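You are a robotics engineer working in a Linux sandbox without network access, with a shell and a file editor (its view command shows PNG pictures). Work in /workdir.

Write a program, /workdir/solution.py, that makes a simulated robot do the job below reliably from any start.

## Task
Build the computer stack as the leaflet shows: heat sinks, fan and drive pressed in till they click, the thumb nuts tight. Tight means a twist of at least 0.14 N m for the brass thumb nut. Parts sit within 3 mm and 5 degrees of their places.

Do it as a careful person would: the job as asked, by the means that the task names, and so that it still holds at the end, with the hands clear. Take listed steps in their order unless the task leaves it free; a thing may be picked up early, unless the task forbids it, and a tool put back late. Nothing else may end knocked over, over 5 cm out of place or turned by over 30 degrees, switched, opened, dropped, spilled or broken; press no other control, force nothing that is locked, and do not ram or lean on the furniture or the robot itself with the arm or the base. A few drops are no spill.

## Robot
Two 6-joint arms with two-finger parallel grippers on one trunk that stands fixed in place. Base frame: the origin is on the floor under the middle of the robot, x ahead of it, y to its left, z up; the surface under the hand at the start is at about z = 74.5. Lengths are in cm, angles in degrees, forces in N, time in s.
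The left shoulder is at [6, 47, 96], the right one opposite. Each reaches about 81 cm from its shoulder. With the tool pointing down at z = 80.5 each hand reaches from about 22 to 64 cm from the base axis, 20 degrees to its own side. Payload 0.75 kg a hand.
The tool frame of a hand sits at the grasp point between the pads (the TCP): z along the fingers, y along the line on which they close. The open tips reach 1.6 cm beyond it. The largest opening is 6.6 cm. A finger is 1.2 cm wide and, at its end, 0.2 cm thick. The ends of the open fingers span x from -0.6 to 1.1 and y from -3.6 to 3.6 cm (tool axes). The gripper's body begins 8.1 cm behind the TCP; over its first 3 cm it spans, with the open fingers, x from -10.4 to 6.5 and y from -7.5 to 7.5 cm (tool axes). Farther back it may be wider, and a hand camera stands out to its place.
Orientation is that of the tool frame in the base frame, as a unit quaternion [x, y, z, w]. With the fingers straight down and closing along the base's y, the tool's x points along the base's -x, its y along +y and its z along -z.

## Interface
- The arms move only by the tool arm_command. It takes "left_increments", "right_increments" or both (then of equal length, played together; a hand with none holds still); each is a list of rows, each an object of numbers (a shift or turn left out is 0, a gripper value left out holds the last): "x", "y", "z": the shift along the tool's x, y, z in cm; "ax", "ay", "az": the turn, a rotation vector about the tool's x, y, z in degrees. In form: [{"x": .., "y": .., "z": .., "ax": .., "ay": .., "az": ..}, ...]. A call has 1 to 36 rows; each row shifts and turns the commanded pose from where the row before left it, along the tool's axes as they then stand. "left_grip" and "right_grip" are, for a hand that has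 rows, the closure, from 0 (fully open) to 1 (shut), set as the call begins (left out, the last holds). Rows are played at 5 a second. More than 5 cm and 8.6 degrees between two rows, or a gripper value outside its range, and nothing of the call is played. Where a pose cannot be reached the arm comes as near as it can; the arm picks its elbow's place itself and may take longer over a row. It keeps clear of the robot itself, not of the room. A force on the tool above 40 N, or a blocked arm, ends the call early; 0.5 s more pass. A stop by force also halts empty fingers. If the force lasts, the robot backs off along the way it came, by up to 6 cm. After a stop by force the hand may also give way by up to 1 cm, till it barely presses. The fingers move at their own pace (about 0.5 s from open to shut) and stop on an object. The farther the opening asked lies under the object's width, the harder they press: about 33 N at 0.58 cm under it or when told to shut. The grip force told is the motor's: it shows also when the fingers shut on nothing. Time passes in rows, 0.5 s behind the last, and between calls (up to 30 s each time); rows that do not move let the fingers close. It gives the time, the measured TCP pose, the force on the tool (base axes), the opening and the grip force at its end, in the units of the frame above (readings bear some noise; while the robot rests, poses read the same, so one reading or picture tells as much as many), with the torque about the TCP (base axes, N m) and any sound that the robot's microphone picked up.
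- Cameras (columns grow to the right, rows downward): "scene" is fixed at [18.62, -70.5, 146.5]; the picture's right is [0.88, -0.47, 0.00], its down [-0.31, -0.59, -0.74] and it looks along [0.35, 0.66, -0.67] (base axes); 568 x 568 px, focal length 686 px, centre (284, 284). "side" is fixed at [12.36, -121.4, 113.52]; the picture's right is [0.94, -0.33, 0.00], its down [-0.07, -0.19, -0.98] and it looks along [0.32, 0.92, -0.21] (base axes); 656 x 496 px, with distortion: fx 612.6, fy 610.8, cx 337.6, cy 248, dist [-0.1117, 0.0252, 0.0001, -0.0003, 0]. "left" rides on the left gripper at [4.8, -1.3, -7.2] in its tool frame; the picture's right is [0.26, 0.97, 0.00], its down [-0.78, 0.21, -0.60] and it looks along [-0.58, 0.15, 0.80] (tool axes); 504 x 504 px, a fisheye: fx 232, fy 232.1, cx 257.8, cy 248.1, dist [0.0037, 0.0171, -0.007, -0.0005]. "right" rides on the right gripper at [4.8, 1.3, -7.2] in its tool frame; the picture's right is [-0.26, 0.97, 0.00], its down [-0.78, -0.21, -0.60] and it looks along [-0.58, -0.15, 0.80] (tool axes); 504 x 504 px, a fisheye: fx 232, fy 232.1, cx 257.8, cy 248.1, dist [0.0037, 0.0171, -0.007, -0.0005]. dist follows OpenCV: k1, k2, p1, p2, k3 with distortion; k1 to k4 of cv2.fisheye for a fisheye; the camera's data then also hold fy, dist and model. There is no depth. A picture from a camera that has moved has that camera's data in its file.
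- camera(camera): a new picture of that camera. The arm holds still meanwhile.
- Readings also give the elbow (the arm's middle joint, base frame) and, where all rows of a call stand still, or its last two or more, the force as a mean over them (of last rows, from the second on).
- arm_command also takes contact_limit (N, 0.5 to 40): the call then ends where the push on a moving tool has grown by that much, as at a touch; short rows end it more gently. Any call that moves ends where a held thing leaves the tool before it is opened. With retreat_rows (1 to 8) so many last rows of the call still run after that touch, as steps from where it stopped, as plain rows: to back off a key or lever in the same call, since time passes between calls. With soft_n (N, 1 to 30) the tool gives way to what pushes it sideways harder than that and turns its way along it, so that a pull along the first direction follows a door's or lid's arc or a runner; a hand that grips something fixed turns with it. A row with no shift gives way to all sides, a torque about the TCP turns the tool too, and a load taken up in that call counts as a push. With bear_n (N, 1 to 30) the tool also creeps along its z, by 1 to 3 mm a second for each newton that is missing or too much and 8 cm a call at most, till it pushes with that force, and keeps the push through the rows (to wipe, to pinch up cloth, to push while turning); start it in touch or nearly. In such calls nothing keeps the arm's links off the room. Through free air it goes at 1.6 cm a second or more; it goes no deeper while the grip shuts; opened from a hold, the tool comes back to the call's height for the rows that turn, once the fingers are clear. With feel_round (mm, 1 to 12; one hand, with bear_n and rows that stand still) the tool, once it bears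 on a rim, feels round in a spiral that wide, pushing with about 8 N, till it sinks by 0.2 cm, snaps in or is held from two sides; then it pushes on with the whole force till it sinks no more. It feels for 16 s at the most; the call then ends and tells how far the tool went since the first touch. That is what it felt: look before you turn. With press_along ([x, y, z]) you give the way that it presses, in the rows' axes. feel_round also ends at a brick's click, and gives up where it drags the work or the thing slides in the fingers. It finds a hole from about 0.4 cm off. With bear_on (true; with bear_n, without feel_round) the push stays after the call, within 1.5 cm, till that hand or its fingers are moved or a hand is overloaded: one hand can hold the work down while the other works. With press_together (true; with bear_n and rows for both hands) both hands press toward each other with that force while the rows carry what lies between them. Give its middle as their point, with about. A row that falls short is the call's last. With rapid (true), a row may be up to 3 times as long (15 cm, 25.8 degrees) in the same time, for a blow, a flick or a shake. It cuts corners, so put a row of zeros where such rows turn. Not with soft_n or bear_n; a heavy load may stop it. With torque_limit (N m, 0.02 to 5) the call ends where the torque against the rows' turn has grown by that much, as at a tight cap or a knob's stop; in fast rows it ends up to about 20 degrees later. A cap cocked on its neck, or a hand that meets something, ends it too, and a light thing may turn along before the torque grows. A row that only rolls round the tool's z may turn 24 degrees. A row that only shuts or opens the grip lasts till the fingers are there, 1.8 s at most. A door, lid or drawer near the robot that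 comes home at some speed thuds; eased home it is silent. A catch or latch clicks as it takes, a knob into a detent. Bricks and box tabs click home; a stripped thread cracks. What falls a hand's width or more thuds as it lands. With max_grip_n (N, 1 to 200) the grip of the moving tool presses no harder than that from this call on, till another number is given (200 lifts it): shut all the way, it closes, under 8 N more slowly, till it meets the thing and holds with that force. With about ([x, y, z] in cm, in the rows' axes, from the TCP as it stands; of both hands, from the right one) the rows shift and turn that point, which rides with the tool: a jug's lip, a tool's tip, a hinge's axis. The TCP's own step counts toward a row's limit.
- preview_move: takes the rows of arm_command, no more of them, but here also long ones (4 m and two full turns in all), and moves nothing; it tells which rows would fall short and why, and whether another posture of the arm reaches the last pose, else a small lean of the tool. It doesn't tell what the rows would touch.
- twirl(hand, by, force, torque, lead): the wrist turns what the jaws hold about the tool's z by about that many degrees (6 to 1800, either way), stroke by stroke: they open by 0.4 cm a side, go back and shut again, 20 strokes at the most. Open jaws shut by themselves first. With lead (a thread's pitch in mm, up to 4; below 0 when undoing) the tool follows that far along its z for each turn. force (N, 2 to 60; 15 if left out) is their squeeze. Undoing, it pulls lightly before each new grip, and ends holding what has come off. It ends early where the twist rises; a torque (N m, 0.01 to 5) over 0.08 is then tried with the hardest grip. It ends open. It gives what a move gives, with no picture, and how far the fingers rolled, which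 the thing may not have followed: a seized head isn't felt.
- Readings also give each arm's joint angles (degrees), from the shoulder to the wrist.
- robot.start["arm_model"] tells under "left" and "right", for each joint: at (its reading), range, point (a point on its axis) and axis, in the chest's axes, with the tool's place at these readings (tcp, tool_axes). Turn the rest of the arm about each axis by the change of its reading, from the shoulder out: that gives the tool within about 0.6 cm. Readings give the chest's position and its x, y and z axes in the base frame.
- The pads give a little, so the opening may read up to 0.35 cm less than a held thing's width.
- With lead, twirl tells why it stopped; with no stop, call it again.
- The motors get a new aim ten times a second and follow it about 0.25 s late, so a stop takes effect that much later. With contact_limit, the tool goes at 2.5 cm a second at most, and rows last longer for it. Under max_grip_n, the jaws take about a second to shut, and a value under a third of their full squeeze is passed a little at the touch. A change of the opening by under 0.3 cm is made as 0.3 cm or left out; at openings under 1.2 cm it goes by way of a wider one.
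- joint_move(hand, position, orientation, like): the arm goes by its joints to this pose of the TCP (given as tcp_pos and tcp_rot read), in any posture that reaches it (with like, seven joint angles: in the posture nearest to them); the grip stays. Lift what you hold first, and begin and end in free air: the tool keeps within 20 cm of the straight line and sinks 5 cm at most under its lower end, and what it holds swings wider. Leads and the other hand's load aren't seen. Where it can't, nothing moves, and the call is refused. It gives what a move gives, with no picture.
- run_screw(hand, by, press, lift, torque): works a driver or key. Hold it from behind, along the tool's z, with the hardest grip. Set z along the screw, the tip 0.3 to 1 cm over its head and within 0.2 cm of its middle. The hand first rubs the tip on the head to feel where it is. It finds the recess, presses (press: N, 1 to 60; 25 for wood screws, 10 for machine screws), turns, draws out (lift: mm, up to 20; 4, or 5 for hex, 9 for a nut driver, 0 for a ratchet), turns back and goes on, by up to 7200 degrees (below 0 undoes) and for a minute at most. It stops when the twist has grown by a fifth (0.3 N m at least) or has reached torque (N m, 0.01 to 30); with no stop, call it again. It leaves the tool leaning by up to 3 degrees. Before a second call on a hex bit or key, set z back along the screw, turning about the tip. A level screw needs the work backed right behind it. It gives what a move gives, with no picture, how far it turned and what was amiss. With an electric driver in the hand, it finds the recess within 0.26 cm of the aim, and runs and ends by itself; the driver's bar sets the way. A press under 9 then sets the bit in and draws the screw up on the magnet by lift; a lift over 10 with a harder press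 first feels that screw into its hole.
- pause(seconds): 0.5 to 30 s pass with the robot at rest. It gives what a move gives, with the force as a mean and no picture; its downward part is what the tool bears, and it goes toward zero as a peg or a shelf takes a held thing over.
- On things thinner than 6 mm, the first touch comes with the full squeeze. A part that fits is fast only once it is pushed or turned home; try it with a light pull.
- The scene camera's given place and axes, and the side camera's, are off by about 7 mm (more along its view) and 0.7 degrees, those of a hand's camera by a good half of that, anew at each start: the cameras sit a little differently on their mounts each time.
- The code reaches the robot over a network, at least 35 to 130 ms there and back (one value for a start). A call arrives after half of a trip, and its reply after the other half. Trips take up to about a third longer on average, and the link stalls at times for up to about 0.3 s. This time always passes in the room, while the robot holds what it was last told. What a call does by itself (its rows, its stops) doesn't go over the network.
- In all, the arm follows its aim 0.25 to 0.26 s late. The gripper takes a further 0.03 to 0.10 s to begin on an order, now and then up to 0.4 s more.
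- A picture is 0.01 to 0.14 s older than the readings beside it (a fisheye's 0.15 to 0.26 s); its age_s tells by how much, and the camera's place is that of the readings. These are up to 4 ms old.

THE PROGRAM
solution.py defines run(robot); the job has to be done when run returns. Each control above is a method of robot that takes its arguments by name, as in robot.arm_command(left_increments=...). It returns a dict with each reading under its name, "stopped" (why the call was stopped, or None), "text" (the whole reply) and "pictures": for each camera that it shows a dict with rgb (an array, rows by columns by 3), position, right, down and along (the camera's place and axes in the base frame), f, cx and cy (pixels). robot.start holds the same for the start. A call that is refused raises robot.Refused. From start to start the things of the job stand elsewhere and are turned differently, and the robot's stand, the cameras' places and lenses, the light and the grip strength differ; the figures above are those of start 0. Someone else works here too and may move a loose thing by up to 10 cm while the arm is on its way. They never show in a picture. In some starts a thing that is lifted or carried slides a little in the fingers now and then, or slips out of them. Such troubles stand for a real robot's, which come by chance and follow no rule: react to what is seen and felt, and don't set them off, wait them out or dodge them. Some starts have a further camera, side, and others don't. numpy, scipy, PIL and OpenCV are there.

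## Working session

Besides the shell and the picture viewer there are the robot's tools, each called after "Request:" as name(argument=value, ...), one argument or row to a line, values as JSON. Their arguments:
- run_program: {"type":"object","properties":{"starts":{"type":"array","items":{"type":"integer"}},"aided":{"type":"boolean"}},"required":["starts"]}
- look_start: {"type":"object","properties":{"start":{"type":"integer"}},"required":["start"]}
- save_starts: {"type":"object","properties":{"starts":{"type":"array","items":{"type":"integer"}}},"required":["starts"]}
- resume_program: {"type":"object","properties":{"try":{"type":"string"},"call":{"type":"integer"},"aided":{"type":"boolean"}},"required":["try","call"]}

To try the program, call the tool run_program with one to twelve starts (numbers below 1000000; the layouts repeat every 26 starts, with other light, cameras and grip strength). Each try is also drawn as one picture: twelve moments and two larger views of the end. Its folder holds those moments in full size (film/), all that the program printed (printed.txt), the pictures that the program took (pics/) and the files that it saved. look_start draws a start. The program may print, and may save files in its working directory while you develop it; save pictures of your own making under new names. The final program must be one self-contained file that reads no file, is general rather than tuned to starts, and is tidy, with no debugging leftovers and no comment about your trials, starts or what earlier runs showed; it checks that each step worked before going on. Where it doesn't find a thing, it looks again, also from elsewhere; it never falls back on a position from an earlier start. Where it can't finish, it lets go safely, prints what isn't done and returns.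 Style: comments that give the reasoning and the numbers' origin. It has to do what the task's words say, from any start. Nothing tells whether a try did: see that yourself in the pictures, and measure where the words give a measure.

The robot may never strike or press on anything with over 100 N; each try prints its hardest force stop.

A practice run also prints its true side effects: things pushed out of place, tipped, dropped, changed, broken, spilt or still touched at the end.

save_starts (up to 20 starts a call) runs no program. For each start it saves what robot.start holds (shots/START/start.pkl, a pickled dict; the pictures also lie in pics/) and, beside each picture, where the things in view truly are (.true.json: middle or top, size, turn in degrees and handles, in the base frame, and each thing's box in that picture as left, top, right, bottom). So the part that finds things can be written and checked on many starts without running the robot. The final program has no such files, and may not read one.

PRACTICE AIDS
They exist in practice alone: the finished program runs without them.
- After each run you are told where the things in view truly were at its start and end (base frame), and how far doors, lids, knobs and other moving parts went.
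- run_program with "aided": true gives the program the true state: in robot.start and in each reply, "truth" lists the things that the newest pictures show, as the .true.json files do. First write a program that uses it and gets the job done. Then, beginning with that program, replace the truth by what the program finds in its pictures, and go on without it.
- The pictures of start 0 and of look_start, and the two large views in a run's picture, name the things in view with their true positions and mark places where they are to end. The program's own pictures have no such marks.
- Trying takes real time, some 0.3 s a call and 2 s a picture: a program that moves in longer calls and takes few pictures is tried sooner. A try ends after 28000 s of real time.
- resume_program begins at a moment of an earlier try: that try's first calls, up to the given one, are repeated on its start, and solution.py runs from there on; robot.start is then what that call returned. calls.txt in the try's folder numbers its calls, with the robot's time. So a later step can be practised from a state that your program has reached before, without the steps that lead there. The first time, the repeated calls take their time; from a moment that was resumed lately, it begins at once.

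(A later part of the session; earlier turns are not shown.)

Request:
resume_program(
  try="013_start21",
  call=670,
  aided=true,
)

```text
start 21: the program ran to its end; ended at 1343 s after 177 calls; force stops 0; side effects: none; picture: runs/018_start21/film.png
truly, at the start (base frame, cm): stack frame middle [47.5, 13.3, 78.2], turned -98.0 degrees; main board middle [33.2, 41.8, 75.4], turned 178.0 degrees; add-on board middle [46.4, 33.5, 76.2], turned -90.0 degrees; vented top panel middle [55.6, 33.6, 75.8], turned -90.0 degrees; long spacer middle [61.2, 9.0, 76.0], turned 35.0 degrees; short spacer middle [35.5, -22.4, 75.6], turned -159.0 degrees; long spacer middle [60.7, -15.1, 76.0], turned 35.0 degrees; short spacer middle [63.0, -18.6, 75.6], turned -16.0 degrees; long spacer middle [32.9, -5.8, 76.0], turned -36.0 degrees; short spacer middle [30.3, -11.9, 75.6], turned -151.0 degrees; long spacer middle [46.3, 2.0, 76.0], turned 61.0 degrees; short spacer middle [35.7, -18.7, 75.6], turned 8.0 degrees; large heat sink middle [31.0, 17.5, 75.3], turned -165.0 degrees; small heat sink middle [53.5, -23.8, 75.2], turned 4.0 degrees; small fan middle [37.0, 16.5, 75.1], turned -101.0 degrees; finned drive middle [61.1, 13.7, 75.1], turned 77.0 degrees
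truly, at the end (base frame, cm): stack frame middle [47.8, 18.3, 78.2], turned -96.0 degrees; main board middle [47.9, 18.3, 77.1], turned -96.0 degrees; add-on board middle [47.8, 18.3, 79.1], turned -96.0 degrees; vented top panel middle [47.8, 18.2, 81.1], turned -96.0 degrees; long spacer middle [49.4, 12.5, 77.1], turned 49.0 degrees; short spacer middle [49.4, 12.4, 79.9], turned -23.0 degrees; long spacer middle [46.2, 24.1, 77.1], turned 112.0 degrees; short spacer middle [46.2, 24.0, 79.8], turned -7.0 degrees; long spacer middle [45.0, 13.0, 77.1], turned -36.0 degrees; short spacer middle [45.0, 12.9, 79.9], turned -30.0 degrees; small heat sink middle [47.8, 15.1, 77.3], turned 174.0 degrees; small fan middle [48.0, 20.6, 79.5], turned 84.0 degrees; finned drive middle [47.5, 15.6, 79.4], turned -96.0 degrees; brass thumb nut middle [55.4, -0.9, 75.1], turned 153.0 degrees; brass thumb nut middle [59.4, -5.6, 75.1], turned -124.0 degrees; brass thumb nut middle [46.2, 24.1, 81.8], turned -121.0 degrees
the thumb nut has slid in the fingers
the thumb nut has slid in the fingers
tight True time: 1285.9
left_tcp_pos: [46.35, 23.35, 83.39]
left_tcp_rot: [-0.005, 1.0, 0.008, -0.025]
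left_force: [-1.3, -0.1, 4.5]
left_wrist_torque: [-0.13, -0.13, -0.12]
left_grip_width: 1.68
left_grasp_force: 31.1
left_joint angles: [30.1, 33.4, 0.0, 85.3, 0.8, 64.3, 30.2]
left_elbow: [24.59, 36.2, 117.81 q7 30.8 w1.65 g31.2 Tz [-0.12, -0.11, -0.12] stopped in row 11 (left hand): the torque grew by the amount asked; the commanded pose is now the measured one 
open q7 160.7 w2.87 g0.1 Tz [0.02, 0.01, -0.05]  
shut q7 160.6 w1.72 g31.6 Tz [-0.02, -0.02, -0.02]  
 fine q7 153.6 w1.72 g31.6 Tz [0.2, 0.19, 0.18]  
 fine q7 144.4 w1.68 g31.0 Tz [0.01, -0.01, 0.03]  
 fine q7 137.1 w1.62 g30.7 Tz [0.17, 0.15, 0.12]  
 fine q7 128.9 w0.0 g24.2 Tz [-0.06, -0.04, 0.0] stopped in row 3 (left hand): the held thing left the tool; the commanded pose is now the measured one 
 fine q7 121.2 w0.0 g23.9 Tz [0.01, -0.01, 0.02]  
 fine q7 113.4 w0.0 g24.3 Tz [0.01, 0.0, 0.02]  
 fine q7 105.3 w0.0 g23.8 Tz [0.01, 0.02, 0.02]  
 fine q7 97.4 w0.0 g24.0 Tz [0.05, 0.02, 0.0]  
 fine q7 89.2 w0.0 g24.3 Tz [0.01, 0.02, 0.0]  
 fine q7 81.4 w0.0 g24.3 Tz [0.01, -0.01, 0.02]  
 fine q7 73.3 w0.0 g24.1 Tz [0.01, 0.01, 0.02]  
 fine q7 65.1 w0.0 g24.4 Tz [0.03, 0.06, -0.01]  
 fine q7 57.0 w0.0 g24.2 Tz [-0.01, 0.03, 0.03]  
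 fine q7 49.0 w0.0 g24.0 Tz [0.03, 0.04, 0.02]  
calls 848 sim 1343 real 316 cpu 35
```

```bash
cd /workdir; awk '$1>=711' runs/018*21*/notes.txt | grep " gap \| check \|trouble\|nudged\| load " | cut -c1-170
```

```text
711 t1149 load thumb nut sup 0.78 exp 25 sur 1 [0.04 0.02 0.04][ 0.2 -0.2 -0. ] [0.15 0.01 2.12]
713 t1157 load thumb nut sup 0.36 exp 25 sur 0 [-0.01  0.02  0.03][ 0.2 -0.1  0. ] [0.14 0.03 2.16]
715 t1160 load thumb nut sup 0.62 exp 26 sur 1 [-0.02  0.02  0.29][ 0.3  0.4 -0. ] [0.14 0.03 2.41]
729 t1177 load thumb nut sup 0.58 exp 25 sur 0 [-0.14  0.08  0.13][ 1.   0.8 -0. ] [0.12 0.05 2.09]
731 t1180 load thumb nut sup 0.33 exp 25 sur 0 [ 0.01 -0.01  0.02][-0. -0.  0.] [0.13 0.04 2.1 ]
733 t1183 load thumb nut sup 0.67 exp 25 sur 0 [ 0.01 -0.01 -0.01][-0.1 -0.2 -0. ] [0.12 0.04 2.08]
746 t1199 load thumb nut sup 0.66 exp 27 sur 0 [-0.09  0.03  0.11][-0.2  1.4  0. ] [-0.02  0.03  2.28]
748 t1201 load thumb nut sup 0.49 exp 27 sur 0 [ 0.   -0.01  0.01][-0.1  0.1  0. ] [-0.01  0.03  2.29]
750 t1205 load thumb nut sup 0.55 exp 27 sur 0 [-0.01  0.02  0.01][ 0.1  0.  -0. ] [-0.02  0.05  2.31]
755 t1211 gap thumb nut 0.27 0.50
756 t1216 gap roll [46.74 22.53 81.53] [0.05 0.01 2.28] [ 0.07 -0.01  2.09] -159.70 -0.01 1.75
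759 t1221 check nut sup 0.62 exp 44 sur 0 [ 0.01 -0.01  0.03][ 0.   0.1 -0. ]
760 t1228 gap roll [46.73 22.54 81.53] [0.05 0.07 2.02] [0.05 0.03 1.97] -159.50 0.04 1.78
763 t1233 check nut sup 0.59 exp 44 sur 1 [ 0.1   0.06 -0.05][-0.1 -0.1  0. ]
765 t1239 gap roll [46.82 22.61 81.53] [-0.05  0.06  1.83] [0.08 0.04 1.79] -159.70 0.06 1.78
768 t1244 check nut sup 0.59 exp 44 sur 2 [ 0.13  0.03 -0.1 ][-0.1 -0.1 -0. ]
770 t1250 gap roll [46.95 22.64 81.53] [-0.03  0.09  1.88] [-0.06  0.05  1.76] -159.80 -0.02 1.75
773 t1256 check nut sup 0.52 exp 44 sur 3 [ 0.04  0.01 -0.13][-0.1 -0.  -0. ]
775 t1262 gap roll [47.   22.65 81.53] [-0.03  0.05  1.76] [ 0.04 -0.04  1.86] -160.10 0.07 1.78
778 t1267 check nut sup 0.50 exp 44 sur 7 [ 0.15 -0.   -0.2 ][-0.1  0.  -0. ]
779 t1274 gap roll [47.15 22.64 81.53] [-0.06 -0.04  1.79] [0.02 0.08 1.69] -159.00 0.01 1.78
782 t1280 check nut sup 0.32 exp 44 sur 3 [ 0.09 -0.03 -0.13][-0.1  0.  -0. ]
786 t1286 gap roll [47.15 22.64 81.53] [ 0.03 -0.1   1.99] [-0.41  0.12  1.83] 30.20 -0.12 1.68
792 t1291 check nut sup 0.33 exp 44 sur 4 [ 0.07  0.11 -0.16][ 0.  0. -0.]
847 t1343 nudged frame sup 0.75 exp 647 sur 9 [-1.49  0.2  -0.02][-0.1  0.2  6.3]
```

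```bash
cd /workdir; ls; wc -l src/*.py dev/*.py
```

```text
__pycache__
crop.py
dev
mont.py
pics
runs
shots
solution.py
src
start0
v
    97 src/a_geometry.py
   378 src/b_picture.py
   175 src/c_models.py
   233 src/d_arm.py
   150 src/e_map.py
   204 src/f_finder.py
   222 src/g_scene.py
   229 src/h_plan.py
   197 src/i_hands.py
   244 src/j_job.py
    17 dev/an1.py
    15 dev/an10.py
    31 dev/an11.py
    14 dev/an12.py
    27 dev/an9.py
    33 dev/an9b.py
    81 dev/core.py
     8 dev/ed.py
     7 dev/fm.py
    29 dev/geo.py
    47 dev/geo_boards.py
    53 dev/geo_finger.py
    24 dev/geo_frame.py
    60 dev/harness.py
    11 dev/lay.py
    17 dev/nut.py
    19 dev/nut2.py
    47 dev/pnp0.py
    11 dev/pv.py
    11 dev/rec.py
     9 dev/rect.py
    10 dev/show.py
    25 dev/t1.py
    31 dev/t2.py
    13 dev/t3.py
     7 dev/t4.py
    87 dev/xlib.py
    11 dev/zoom.py
  2884 total
```

```bash
cd /workdir; cat src/a_geometry.py src/b_picture.py src/c_models.py
```

```text
from itertools import product

import cv2
import numpy as np
from scipy import ndimage
from scipy.linalg import block_diag
from scipy.spatial.transform import Rotation

# ---------------------------------------------------------------------------
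# Poses: 4 x 4 matrices, lengths in cm
# ---------------------------------------------------------------------------

DEG = np.pi / 180
UP = np.array([0.0, 0.0, 1.0])


def turn(vector):
    """The rotation matrix of a rotation vector in radians."""
    return cv2.Rodrigues(np.asarray(vector, float))[0]


def turn_vector(rotation):
    return Rotation.from_matrix(rotation).as_rotvec()


def about_z(degrees):
    return turn([0, 0, degrees * DEG])


def pose(rotation=np.eye(3), place=(0, 0, 0)):
    matrix = np.eye(4)
    matrix[:3, :3] = rotation
    matrix[:3, 3] = place
    return matrix


def shift(x=0.0, y=0.0, z=0.0):
    return pose(place=(x, y, z))


def inverse(matrix):
    return pose(matrix[:3, :3].T, -matrix[:3, :3].T @ matrix[:3, 3])


def squared_up(matrix):
    """The same pose with the rounding errors taken out of its rotation."""
    return pose(Rotation.from_matrix(matrix[:3, :3]).as_matrix(), matrix[:3, 3])


def apply(matrix, points):
    return np.asarray(points, float) @ matrix[:3, :3].T + matrix[:3, 3]


def from_twist(twist):
    """A pose from three shifts and a rotation vector."""
    return pose(turn(twist[3:]), twist[:3])


def to_twist(matrix):
    return np.r_[matrix[:3, 3], turn_vector(matrix[:3, :3])]


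def spread(shifts, turns):
    """A twist's covariance from deviations in cm and degrees (each one number or three)."""
    return np.diag(np.r_[np.broadcast_to(shifts, 3), np.broadcast_to(turns, 3) * DEG] ** 2)


def in_own_axes(doubt, where):
    """A covariance given in the base's axes, in those of a pose."""
    both = block_diag(where[:3, :3], where[:3, :3])
    return both.T @ doubt @ both


def unit(vectors):
    vectors = np.asarray(vectors, float)
    return vectors / (np.linalg.norm(vectors, axis=-1, keepdims=True) + 1e-12)


def length(vector):
    return float(np.linalg.norm(vector))


def wrap(degrees, period=360):
    return (degrees + period / 2) % period - period / 2


def heading(vector):
    return float(np.arctan2(vector[1], vector[0]) / DEG)


def angle_between(a, b):
    return float(np.arccos(np.clip(unit(a) @ unit(b), -1, 1)) / DEG)


def swing(a, b):
    """The shortest rotation that takes direction a to direction b."""
    return turn(unit(np.cross(a, b)) * angle_between(a, b) * DEG)
# ---------------------------------------------------------------------------
# Pictures and the fitting of edge models
# ---------------------------------------------------------------------------

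class Picture:
    """One camera picture, with its lens and the pixels that show the room."""

    rays_of_lens = {}

    def __init__(self, shot):
        self.rgb = np.asarray(shot["rgb"], np.float32)
        self.focal = np.array([shot["f"], shot.get("fy", shot["f"])])
        self.centre = np.array([shot["cx"], shot["cy"]])
        self.fisheye = shot.get("model") == "fisheye"
        self.dist = np.asarray(shot.get("dist", np.zeros(5)), float)
        axes = np.array([shot["right"], shot["down"], shot["along"]]).T
        self.told = pose(Rotation.from_matrix(axes).as_matrix(), shot["position"])
        self.smooth = cv2.GaussianBlur(self.rgb, (0, 0), 0.6)
        self.gradients = {}
        self.free = np.zeros(self.rgb.shape[:2], np.uint8)
        self.free[3:-3, 3:-3] = 1
        if self.fisheye:
            # The lens's image circle has a radius of a little over 260 px.
            rows, columns = np.indices(self.free.shape)
            self.free[np.hypot(columns - self.centre[0], rows - self.centre[1]) > 254] = 0

    def _bend(self, angle):
        square, k = angle * angle, self.dist
        if self.fisheye:
            return 1 + square * (k[0] + square * (k[1] + square * (k[2] + square * k[3])))
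        return 1 + square * (k[0] + square * (k[1] + square * k[4]))

    def project(self, points):
        """Pixels of points given in the camera's axes."""
        across = np.hypot(points[..., 0], points[..., 1]) + 1e-9
        angle = np.minimum(np.arctan2(across, points[..., 2]), 1.6 if self.fisheye else 0.9)
        if not self.fisheye:
            angle = np.tan(angle)
        scale = angle * self._bend(angle) / across
        return points[..., :2] * scale[..., None] * self.focal + self.centre

    def rays(self, pixels):
        """Unit rays of pixels in the camera's axes."""
        flat = (np.asarray(pixels, float) - self.centre) / self.focal
        radius = np.hypot(flat[..., 0], flat[..., 1]) + 1e-9
        angle = radius
        for _ in range(8):
            angle = radius / self._bend(angle)
        if not self.fisheye:
            angle = np.arctan(angle)
        return np.concatenate([flat * (np.sin(angle) / radius)[..., None],
                               np.cos(angle)[..., None]], -1)

    def all_rays(self):
        lens = (*self.focal, *self.centre)
        if lens not in self.rays_of_lens:
            self.rays_of_lens[lens] = self.rays(np.indices(self.free.shape)[::-1].T.swapaxes(0, 1))
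        return self.rays_of_lens[lens]

    def is_free(self, pixels):
        height, width = self.free.shape
        return self.free[np.clip(np.rint(pixels[..., 1]), 0, height - 1).astype(int),
                         np.clip(np.rint(pixels[..., 0]), 0, width - 1).astype(int)] > 0

    def cover(self, outline, margin=0):
        """Marks what lies in and near a polygon of pixels as hidden."""
        outline = np.rint(outline).astype(np.int32)
        cv2.fillPoly(self.free, [outline], 0)
        if margin:
            cv2.polylines(self.free, [outline], True, 0, 2 * margin)

    def colours(self, pixels):
        """Interpolated colours at a two-dimensional array of pixels."""
        return cv2.remap(self.smooth, pixels.astype(np.float32), None, cv2.INTER_CUBIC,
                         borderMode=cv2.BORDER_REPLICATE)

    def gradient(self, look):
        """The steps over 2 px of a look's mix of colours, as complex numbers."""
        if look not in self.gradients:
            mix = np.float32(look if any(look) else 0.7 * BRIGHT)
            blurred = cv2.GaussianBlur(self.rgb @ mix, (0, 0), 1.0)
            right, down = (cv2.Sobel(blurred, -1, *order, scale=0.25) * self.free
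                           for order in ((1, 0), (0, 1)))
            self.gradients[look] = right + 1j * down
        return self.gradients[look]


# How the colour steps across an edge, going inward: weights of red, green and
# blue. EITHER takes a step of brightness either way.
BRIGHT = np.array([1, 1, 1]) / 3
DARK = -BRIGHT
WARM = np.array([0.55, 0.05, -0.6])
YELLOW = np.array([0.3, 0.3, -0.6])
PURPLE = np.array([0.4, -0.9, 0.5])
RED = np.array([0.6, -0.35, -0.25])
BLUE = np.array([-0.6, 0, 0.6])
EITHER = np.zeros(3)


class Model:
    """A thing's markings, its outlines and its solids, as points along edges.

    A marking's point has a tangent, a direction into the face whose look is
    known, that look, and a weight. Ridges and rods show only where they form
    the outline. The solids hide what lies behind them.
    """

    def __init__(self, step=0.25):
        self.step = step
        self.points = np.zeros((0, 13))
        self.ridges = np.zeros((0, 16))
        self.rods = np.zeros((0, 9))
        self.solids = np.zeros((0, 7))

    def _add(self, points, tangents, inward, look, weight):
        block = np.zeros((len(points), 13))
        block[:, 0:3], block[:, 3:6], block[:, 6:9] = points, tangents, inward
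        block[:, 9:12], block[:, 12] = look, weight
        self.points = np.vstack([self.points, block])

    def line(self, a, b, inward, look, weight=1.0, count=None):
        a, b = np.array(a, float), np.array(b, float)
        count = count or max(2, round(length(b - a) / self.step))
        along = (np.arange(count) + 0.5)[:, None] / count
        self._add(a + along * (b - a), unit(b - a), inward, look, weight)

    def rectangle(self, x, y, z, half_x, half_y, look, corner=0.08, weight=1.0):
        for side in (-1, 1):
            self.line((x - half_x + corner, y + side * half_y, z),
                      (x + half_x - corner, y + side * half_y, z), (0, -side, 0), look, weight)
            self.line((x + side * half_x, y - half_y + corner, z),
                      (x + side * half_x, y + half_y - corner, z), (-side, 0, 0), look, weight)

    def circle(self, x, y, z, radius, look, count=16, weight=1.0):
        angles = np.arange(count) * 2 * np.pi / count
        outward = np.c_[np.cos(angles), np.sin(angles), np.zeros(count)]
        self._add(outward * radius + (x, y, z), np.cross(UP, outward), -outward, look, weight)

    def rod(self, x, y, low, high, radius, look, count=8, weight=1.0):
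        for z in low + (np.arange(count) + 0.5) / count * (high - low):
            for side in (-1, 1):
                self.rods = np.vstack([self.rods, [x, y, z, radius, side, *look, weight]])

    def _ridge(self, points, normal, other_normal, look):
        block = np.ones((len(points), 16))
        block[:, 0:3], block[:, 3:6] = points, unit(np.cross(normal, other_normal))
        block[:, 6:9], block[:, 9:12], block[:, 12:15] = normal, other_normal, look
        self.ridges = np.vstack([self.ridges, block])

    def box(self, half_x, half_y, height, look, corner=0.0):
        """A block on the origin with its outline; its upright edges may be rounded."""
        half, axes = np.array([half_x, half_y, height / 2]), np.eye(3)
        for along, first, second in ((0, 1, 2), (1, 0, 2), (2, 0, 1))[:2 if corner else 3]:
            count = max(2, round(2 * half[along] / self.step))
            run = np.linspace(-1, 1, count)[:, None] * (half[along] - corner - 0.1) * axes[along]
            for a in (axes[first], -axes[first]):
                for b in (axes[second], -axes[second]):
                    self._ridge(run + (a + b + UP) * half, a, b, look)
        self.block(0, 0, 0, height, half_x, half_y)

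    def tube(self, radius, bore, height, look, top_look):
        angles = np.arange(24) * np.pi / 12
        outward = np.c_[np.cos(angles), np.sin(angles), np.zeros(24)]
        for z, normal, end in ((0, -UP, look), (height, UP, top_look)):
            self._ridge(outward * radius + z * UP, outward, normal, end)
            self.circle(0, 0, z, bore, DARK, count=14, weight=0.7)
        self.rod(0, 0, 0.1, height - 0.1, radius, look, count=round(height / self.step))
        self.drum(0, 0, 0, height, radius)

    def block(self, x, y, low, high, half_x, half_y):
        self.solids = np.vstack([self.solids, [x, y, low, high, half_x, half_y, 0]])

    def drum(self, x, y, low, high, radius):
        self.solids = np.vstack([self.solids, [x, y, low, high, radius, radius, 1]])

    def include(self, other, x=0.0, y=0.0, z=0.0, weight=1.0):
        """Adds another model at an offset; with weight 0 it only hides."""
        self.solids = np.vstack([self.solids, other.solids + [x, y, z, z, 0, 0, 0]])
        if weight:
            for name in ("points", "ridges", "rods"):
                more = getattr(other, name).copy()
                more[:, :3] += x, y, z
                more[:, -1] *= weight
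                setattr(self, name, np.vstack([getattr(self, name), more]))

    def corners(self):
        """For each solid, points whose convex hull it is."""
        square = np.array([(-1, -1), (1, -1), (1, 1), (-1, 1)])
        ring = np.c_[np.cos(np.arange(12) * np.pi / 6), np.sin(np.arange(12) * np.pi / 6)]
        for x, y, low, high, half_x, half_y, is_round in self.solids:
            rim = (ring if is_round else square) * (half_x, half_y) + (x, y)
            yield np.vstack([np.c_[rim, np.full(len(rim), z)] for z in (low, high)])

    def hides(self, points, eye, swell=-0.02):
        """Which points the solids (grown by swell) hide from the eye."""
        if not len(self.solids):
            return np.zeros(len(points), bool)
        x, y, low, high, half_x, half_y, is_round = self.solids.T
        start = points[:, None] - np.c_[x, y, (low + high) / 2]
        way = (eye - points + 1e-9)[:, None]
        half = np.c_[half_x, half_y, (high - low) / 2] + swell
        first, second = (-half - start) / way, (half - start) / way
        enter = np.minimum(first, second).max(-1)
        leave = np.maximum(first, second).min(-1)
        square = (way[..., :2] ** 2).sum(-1)
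        nearest = -(start[..., :2] * way[..., :2]).sum(-1) / square
        room = half[:, 0] ** 2 - (start[..., :2] ** 2).sum(-1) + nearest ** 2 * square
        chord = np.where(room > 0, np.sqrt(np.abs(room) / square), -1)
        enter = np.where(is_round, np.maximum(enter, nearest - chord), enter)
        leave = np.where(is_round, np.minimum(leave, nearest + chord), leave)
        return ((leave > enter) & (leave > 0) & (enter < 1)).any(1)

    def all_edges(self, eye):
        rods = self.rods
        toward = np.c_[eye[:2] - rods[:, :2], np.zeros(len(rods))]
        sine = np.minimum(rods[:, 3:4] / (np.linalg.norm(toward, axis=1)[:, None] + 1e-9), 1)
        outward = unit(toward) * sine + (np.cross(UP, unit(toward)) * rods[:, 4:5]
                                         * np.sqrt(1 - sine ** 2))
        outline = np.c_[rods[:, :3] + outward * rods[:, 3:4], np.tile(UP, (len(rods), 1)),
                        -outward, rods[:, 5:9]]
        ridges, view = self.ridges, eye - self.ridges[:, :3]
        turning = (view * ridges[:, 6:9]).sum(1) * (view * ridges[:, 9:12]).sum(1) < 0
        return np.vstack([self.points, outline,
                          np.c_[ridges[:, :6], -ridges[:, 6:9] - ridges[:, 9:12],
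                                ridges[:, 12:15], ridges[:, 15] * turning]])


class Sighting:
    """The edges of a model that a picture should show at a given pose."""

    def __init__(self, picture, model, in_camera, covers=()):
        edges = model.all_edges(inverse(in_camera)[:3, 3])
        points = apply(in_camera, edges[:, :3])
        pixels = picture.project(points)
        along = picture.project(points + 0.01 * edges[:, 3:6] @ in_camera[:3, :3].T) - pixels
        inward = picture.project(points + 0.01 * edges[:, 6:9] @ in_camera[:3, :3].T) - pixels
        normals = unit(along)[:, ::-1] * (-1, 1)
        normals *= np.where((normals * inward).sum(1) < 0, -1, 1)[:, None]
        shown = ~model.hides(edges[:, :3], inverse(in_camera)[:3, 3])
        # An edge that points at the camera (within 12 degrees) has no usable direction.
        shown &= np.abs((unit(points) * (edges[:, 3:6] @ in_camera[:3, :3].T)).sum(1)) < 0.978
        self.whole = edges[shown, 12].sum()
        shown &= picture.is_free(pixels) & (edges[:, 12] > 0)
        for other, other_in_camera in covers:
            to_other = inverse(other_in_camera)
            shown &= ~other.hides(apply(to_other, points), to_other[:3, 3], swell=0.1)
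        self.picture, self.shown = picture, shown
        self.points, self.pixels, self.normals = points[shown], pixels[shown], normals[shown]
        self.looks, self.weights = edges[shown, 9:12], edges[shown, 12]

    def slopes(self, pivot):
        """How the pixels move with a twist along and about the pivot's axes."""
        arm = self.points - pivot[:3, 3]
        moves = [np.broadcast_to(axis, arm.shape) for axis in pivot[:3, :3].T]
        moves += [np.cross(axis, arm) for axis in pivot[:3, :3].T]
        return np.stack([(self.picture.project(self.points + 1e-4 * move) - self.pixels) / 1e-4
                         for move in moves], -1)

    def match(self, reach):
        """The offset in px to the best edge along each normal, and its step."""
        offsets = np.arange(-reach - 1.5, reach + 1.51, 0.5)
        line = self.pixels[:, None] + offsets[:, None] * self.normals[:, None]
        beside = self.normals[:, None, ::-1] * (-1, 1)
        profile = sum(self.picture.colours(line + k * beside) for k in (-1, 0, 1)) / 3
        changes, either = profile[:, 4:] - profile[:, :-4], ~self.looks.any(1)
        steps = (changes @ self.looks[..., None])[..., 0]
        steps[either] = 0.7 * np.abs(changes[either] @ BRIGHT)
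        offsets, inner = offsets[3:-3], steps[:, 1:-1]
        peaks = (inner >= steps[:, :-2]) & (inner > steps[:, 2:]) & (inner > 0)
        # A near edge is preferred to a stronger one farther off.
        merit = peaks * np.sqrt(np.abs(inner)) * np.exp(-0.5 * (offsets / reach) ** 2)
        best, each = merit.argmax(1), np.arange(len(merit))
        before, top, after = (steps[each, best + k] for k in range(3))
        fine = 0.25 * (after - before) / np.maximum(2 * top - before - after, 1e-6)
        return offsets[best] + np.clip(fine, -0.5, 0.5), top * (merit[each, best] > 0)

    def scores(self, moves):
        """How well the edges agree with the picture after each of many pixel moves.

        A point scores up to 1 where the colour steps across the edge as it
        should and not along it, so clutter scores little.
        """
        height, width = self.picture.free.shape
        pixels = (self.pixels[:, None] + moves + 0.5).astype(np.int32)
        index = pixels[..., 1].clip(0, height - 1) * width + pixels[..., 0].clip(0, width - 1)
        total = 0
        for look in set(map(tuple, self.looks)):
            chosen = (self.looks == look).all(1)
            normals = (self.normals[chosen] @ (1, -1j)).astype(np.complex64)
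            steps = self.picture.gradient(look).take(index[chosen]) * normals[:, None]
            across = np.abs(steps.real) if not any(look) else steps.real
            total += self.weights[chosen] @ (np.maximum(across, 0.3 * across) / (
                np.sqrt(across ** 2 + 4 * steps.imag ** 2) + 8))
        return total


class Fit:
    """A model's pose in a picture, found from a guess and its uncertainty.

    The doubt is the covariance of a twist in the model's own axes.
    """

    def __init__(self, picture, model, guess, doubt, covers=()):
        self.picture, self.model, self.covers = picture, model, covers
        self.guess, self.doubt, self.prior = squared_up(guess), doubt, np.linalg.inv(doubt)
        self.twist, self.covariance = np.zeros(6), doubt
        self.support = self.found = self.expected = 0.0

    @property
    def pose(self):
        return self.guess @ from_twist(self.twist)

    def sighting(self):
        sighting = Sighting(self.picture, self.model, self.pose, self.covers)
        return sighting, sighting.slopes(self.guess @ shift(*self.twist[:3]))

    def candidates(self, count):
        """The best scores and twists on a grid, some 2 px fine, over the three widest doubts."""
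        sighting, slopes = self.sighting()
        if len(slopes) < 6:
            return [(0.0, self.twist)]
        root = np.linalg.cholesky(self.doubt)
        pixel_moves = (slopes @ root).reshape(-1, 6)
        rates, ways = np.linalg.eigh(pixel_moves.T @ pixel_moves / len(slopes))
        halves = np.minimum(np.rint(2.5 * np.sqrt(rates[3:]) / 2.0), (4, 14, 14)).astype(int)
        grid = np.stack(np.meshgrid(*[np.arange(-half, half + 1) * 2.5 / max(half, 1)
                                      for half in halves], indexing="ij"), -1)
        twists = grid.reshape(-1, 3) @ (root @ ways[:, 3:]).T
        scores = np.concatenate([
            sighting.scores((slopes @ part.T).transpose(0, 2, 1))
            for part in np.array_split(twists, 1 + len(twists) // 1000)]).reshape(grid.shape[:3])
        tops = np.flatnonzero(scores == ndimage.maximum_filter(scores, 3, mode="nearest"))
        return [(scores.flat[top], twists[top])
                for top in tops[np.argsort(-scores.flat[tops])][:count]]

    def refine(self, reaches=(3, 2, 2, 1.5)):
        for reach in reaches:
            sighting, slopes = self.sighting()
            if len(slopes) < 6:
                self.support = self.found = self.expected = 0.0
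                return self
            offsets, steps = sighting.match(reach)
            slopes = np.einsum("nk,nkj->nj", sighting.normals, slopes)
            # Steps of under some 6 grey levels drown in the grain. Neighbouring points
            # share their errors, so each counts as if it were good to 0.7 px only.
            trust = sighting.weights * steps ** 2 / (steps ** 2 + 60)
            change = np.zeros(6)
            for width in (reach, reach / 2, max(reach / 4, 0.5)):
                misses = offsets - slopes @ change
                weights = trust / (1 + (misses / width) ** 2) ** 2 / 0.7 ** 2
                information = (slopes.T * weights) @ slopes + self.prior
                change = np.linalg.solve(
                    information, (slopes.T * weights) @ offsets - self.prior @ self.twist)
            self.twist = self.twist + change
        self.covariance = np.linalg.inv(information)
        self.expected = sighting.weights.sum()
        self.found = trust @ np.exp(-0.5 * ((offsets - slopes @ change) / 0.6) ** 2)
        self.support = self.found / self.expected
        return self

    @property
    def surprise(self):
        """The squared distance from the guess, in standard deviations."""
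        return self.twist @ self.prior @ self.twist

    @property
    def merit(self):
        return self.found - 0.25 * self.expected - 0.5 * self.surprise

    def search(self, count=3):
        """Refines the best grid candidates and keeps the one that fits best."""
        results = []
        for _, twist in self.candidates(count):
            self.twist = twist
            self.refine((4, 3, 2))
            results.append((self.merit, self.twist))
        self.twist = max(results, key=lambda result: result[0])[1]
        return self.refine((2, 1.5))
# ---------------------------------------------------------------------------
# The parts. Sizes are in cm, measured by fitting these models to close-ups.
# Each part's origin lies in the middle of its underside. The frame's x runs to
# the right in the leaflet, with the orange stripe in front (at -y).
# ---------------------------------------------------------------------------

PLATE_TOP = 1.13
POST_TOP = 7.42
POSTS = [(-5.6, -2.2), (5.6, -2.2), (-5.6, 2.2), (5.6, 2.2)]
STUDS = [(-3.8, -2.3), (2.0, -2.3), (-3.8, 2.3), (2.0, 2.3)]
BOARD = 0.16                      # thickness of the two circuit boards
MAIN_LEVEL = PLATE_TOP + 0.55     # undersides above the table, once built
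ADDON_LEVEL = PLATE_TOP + 3.0
PANEL_LEVEL = ADDON_LEVEL + BOARD + 2.2


def frame_model():
    model = Model()
    model.rectangle(0, 0, PLATE_TOP, 7.5, 4.2, BRIGHT, corner=0.6)
    model.block(0, 0, 0, PLATE_TOP, 7.5, 4.2)
    model.rectangle(0, -3.645, PLATE_TOP, 6.58, 0.335, WARM)
    for x, y in POSTS:
        model.rod(x, y, PLATE_TOP + 0.3, POST_TOP - 0.5, 0.275, DARK, count=14)
        model.drum(x, y, PLATE_TOP, POST_TOP - 0.4, 0.275)
        model.circle(x, y, POST_TOP, 0.19, EITHER, count=10)
    for x, y in STUDS:
        model.drum(x, y, PLATE_TOP, MAIN_LEVEL, 0.29)
        for z in (PLATE_TOP, MAIN_LEVEL - 0.05):
            model.circle(x, y, z, 0.29, WARM, count=12, weight=0.7)
    return model


def add_socket(model, x, y, height, half_x, half_y):
    """A white rim, 0.225 thick, on a board."""
    model.rectangle(x, y, BOARD + height, half_x, half_y, BRIGHT)
    model.rectangle(x, y, BOARD + height, half_x - 0.225, half_y - 0.225, DARK, weight=0.4)
    for side in (-1, 1):
        model.block(x + side * (half_x - 0.11), y, BOARD, BOARD + height, 0.11, half_y)
        model.block(x, y + side * (half_y - 0.11), BOARD, BOARD + height, half_x, 0.11)


def main_model():
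    model = Model()
    model.rectangle(0, 0, BOARD, 4.4, 2.9, DARK, corner=0.4)
    model.block(0, 0, 0, BOARD, 4.4, 2.9)
    for x, y in STUDS:
        model.circle(x, y, BOARD, 0.324, WARM + BRIGHT / 2, count=12)
    add_socket(model, -1.0, 1.0, 0.5, 1.55, 1.55)
    add_socket(model, 3.2, 0.2, 0.5, 0.95, 0.95)
    for x, half, height in ((-2.55, 0.8, 1.35), (-0.85, 0.7, 1.55), (0.75, 0.7, 1.55)):
        model.rectangle(x, -2.1, BOARD + height, half, 0.8, BRIGHT)
        model.block(x, -2.1, BOARD, BOARD + height, half, 0.8)
    return model


def addon_model():
    model = Model()
    model.rectangle(0, 0, BOARD, 6.4, 2.95, PURPLE, corner=0.4)
    model.block(0, 0, 0, BOARD, 6.4, 2.95)
    for x, y in POSTS:
        model.circle(x, y, BOARD, 0.496, YELLOW, count=14)
        model.circle(x, y, BOARD, 0.32, DARK / 2 - YELLOW, count=12)
    model.circle(-2.3, 0, BOARD, 1.738, YELLOW, count=36)
    add_socket(model, -2.3, 0, 0.4, 2.25, 2.25)
    add_socket(model, 2.7, 0, 0.4, 1.35, 2.35)
    model.block(0.6, 0, BOARD, BOARD + 0.82, 0.25, 1.8)
    return model


def panel_model():
    model = Model()
    model.rectangle(0, 0, 0.3, 6.4, 2.95, BRIGHT, corner=0.4)
    model.block(0, 0, 0, 0.3, 6.4, 2.95)
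    for x, y in POSTS:
        model.circle(x, y, 0.3, 0.335, DARK, count=14)
    for x in np.arange(-5, 6) * 0.7:
        for side in (-1, 1):
            edge = x + side * 0.133
            model.line((edge, -1.4, 0.3), (edge, 1.4, 0.3), (-side, 0, 0), DARK, 0.7, count=5)
            model.line((x - 0.03, side * 1.66, 0.3), (x + 0.03, side * 1.66, 0.3),
                       (0, -side, 0), DARK, count=1)
    return model


def spacer_model(height, look):
    model = Model(step=0.17)
    model.tube(0.7, 0.32, height, look, look)
    return model


def nut_model():
    """A knurled head on a narrow collar. Its sides lie in its own shade."""
    head, model = Model(step=0.17), Model()
    head.tube(0.955, 0.305, 0.9, WARM + DARK / 2, WARM)
    model.include(head, z=0.3)
    model.drum(0, 0, 0, 0.3, 0.55)
    return model


def box_model(half_x, half_y, height, look):
    model = Model(step=0.15)
    model.box(half_x, half_y, height, look)
    return model


def fan_model():
    model = Model()
    model.box(2.0, 2.0, 1.2, DARK, corner=0.25)
    model.circle(0, 0, 1.2, 0.68, BRIGHT, count=24)
    for x in (-1.6, 1.6):
        for y in (-1.6, 1.6):
            model.circle(x, y, 1.2, 0.14, DARK, count=6, weight=0.5)
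    return model


# The fingers are V-shaped blades. Their ends are 1 cm wide, and the middle of
# an end lies a little toward the camera from the tool's axis.
TIP = 1.64
PAD_X = 0.36
FULL_OPENING = 6.6


def finger_model(opening):
    """The three edges of each finger that its camera sees against the room."""
    model = Model()
    for side in (-1, 1):
        inner = side * opening / 2
        model.line((0.76, inner, TIP), (-0.04, inner, TIP), (0, side, -1), DARK, 2, count=8)
        model.line((-0.12, inner, TIP), (-2.546, inner + side * 0.672, -5), (1, 0, 0), DARK,
                   count=40)
        model.line((0.845, inner + side * 0.234, TIP), (1.575, inner + side * 1.796, -2),
                   (-1, 0, 0), DARK, count=25)
    return model


def finger_hulls(opening):
    """Corners of convex pieces, in the tool's axes, that cover the fingers."""
    blade = [(0.85, 0, TIP), (0.85, 0.24, TIP), (-0.12, 0, TIP), (-0.12, 0.24, TIP),
             (-2.8, 0.7, -5.7), (-2.8, 2.6, -5.7), (1.95, 0.55, -3.8), (1.95, 2.6, -3.8)]
    knuckle = [(x, y, z) for x, z in ((1.7, -3.7), (2.7, -4.2), (3.1, -5.2), (2.7, -8.5),
                                      (-2.5, -8.5), (-2.5, -5.5)) for y in (0.6, 3.0)]
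    return [(np.array(piece) + (0, opening / 2, 0)) * (1, side, 1)
            for piece in (blade, knuckle) for side in (-1, 1)]


class Kind:
    """A sort of thing: its model, its size, how many there are and how it repeats.

    period is the turn in degrees after which it looks the same (0 if round).
    colour names its class of pixels, and hues the range its blob's hue lies in.
    """

    def __init__(self, name, model, size, count, period, colour=None, hues=(-180, 180)):
        self.name, self.model, self.size = name, model, np.array(size, float)
        self.count, self.period, self.colour, self.hues = count, period, colour, hues


FRAME = Kind("frame", frame_model(), (15, 8.4, POST_TOP), 1, 360, "warm", (12, 39))
MAIN = Kind("main board", main_model(), (8.8, 5.8, 1.7), 1, 360, "dark")
ADDON = Kind("add-on board", addon_model(), (12.8, 5.9, 1.0), 1, 360, "purple")
PANEL = Kind("top panel", panel_model(), (12.8, 5.9, 0.3), 1, 180, "striped")
FAN = Kind("fan", fan_model(), (4, 4, 1.2), 1, 90, "dark")
DRIVE = Kind("drive", box_model(1.1, 2.1, 1.2, RED), (2.2, 4.2, 1.2), 1, 180, "red")
LARGE_SINK = Kind("large heat sink", box_model(1.3, 1.3, 1.6, BLUE), (2.6, 2.6, 1.6), 1, 90,
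                  "blue")
SMALL_SINK = Kind("small heat sink", box_model(0.7, 0.7, 1.4, WARM), (1.4, 1.4, 1.4), 1, 90,
                  "warm", (10, 28))
LONG_SPACER = Kind("long spacer", spacer_model(3.0, DARK), (1.4, 1.4, 3.0), 4, 0, "dark")
SHORT_SPACER = Kind("short spacer", spacer_model(2.2, YELLOW), (1.4, 1.4, 2.2), 4, 0,
                    "warm", (38, 70))
NUT = Kind("thumb nut", nut_model(), (1.9, 1.9, 1.2), 4, 0, "warm", (28, 48))
BOARDS = (MAIN, ADDON, PANEL)
SPACERS = (LONG_SPACER, SHORT_SPACER)
SMALL_PARTS = (FAN, DRIVE, LARGE_SINK, SMALL_SINK, LONG_SPACER, SHORT_SPACER, NUT)
KINDS = (FRAME, ADDON, PANEL, MAIN) + SMALL_PARTS
```

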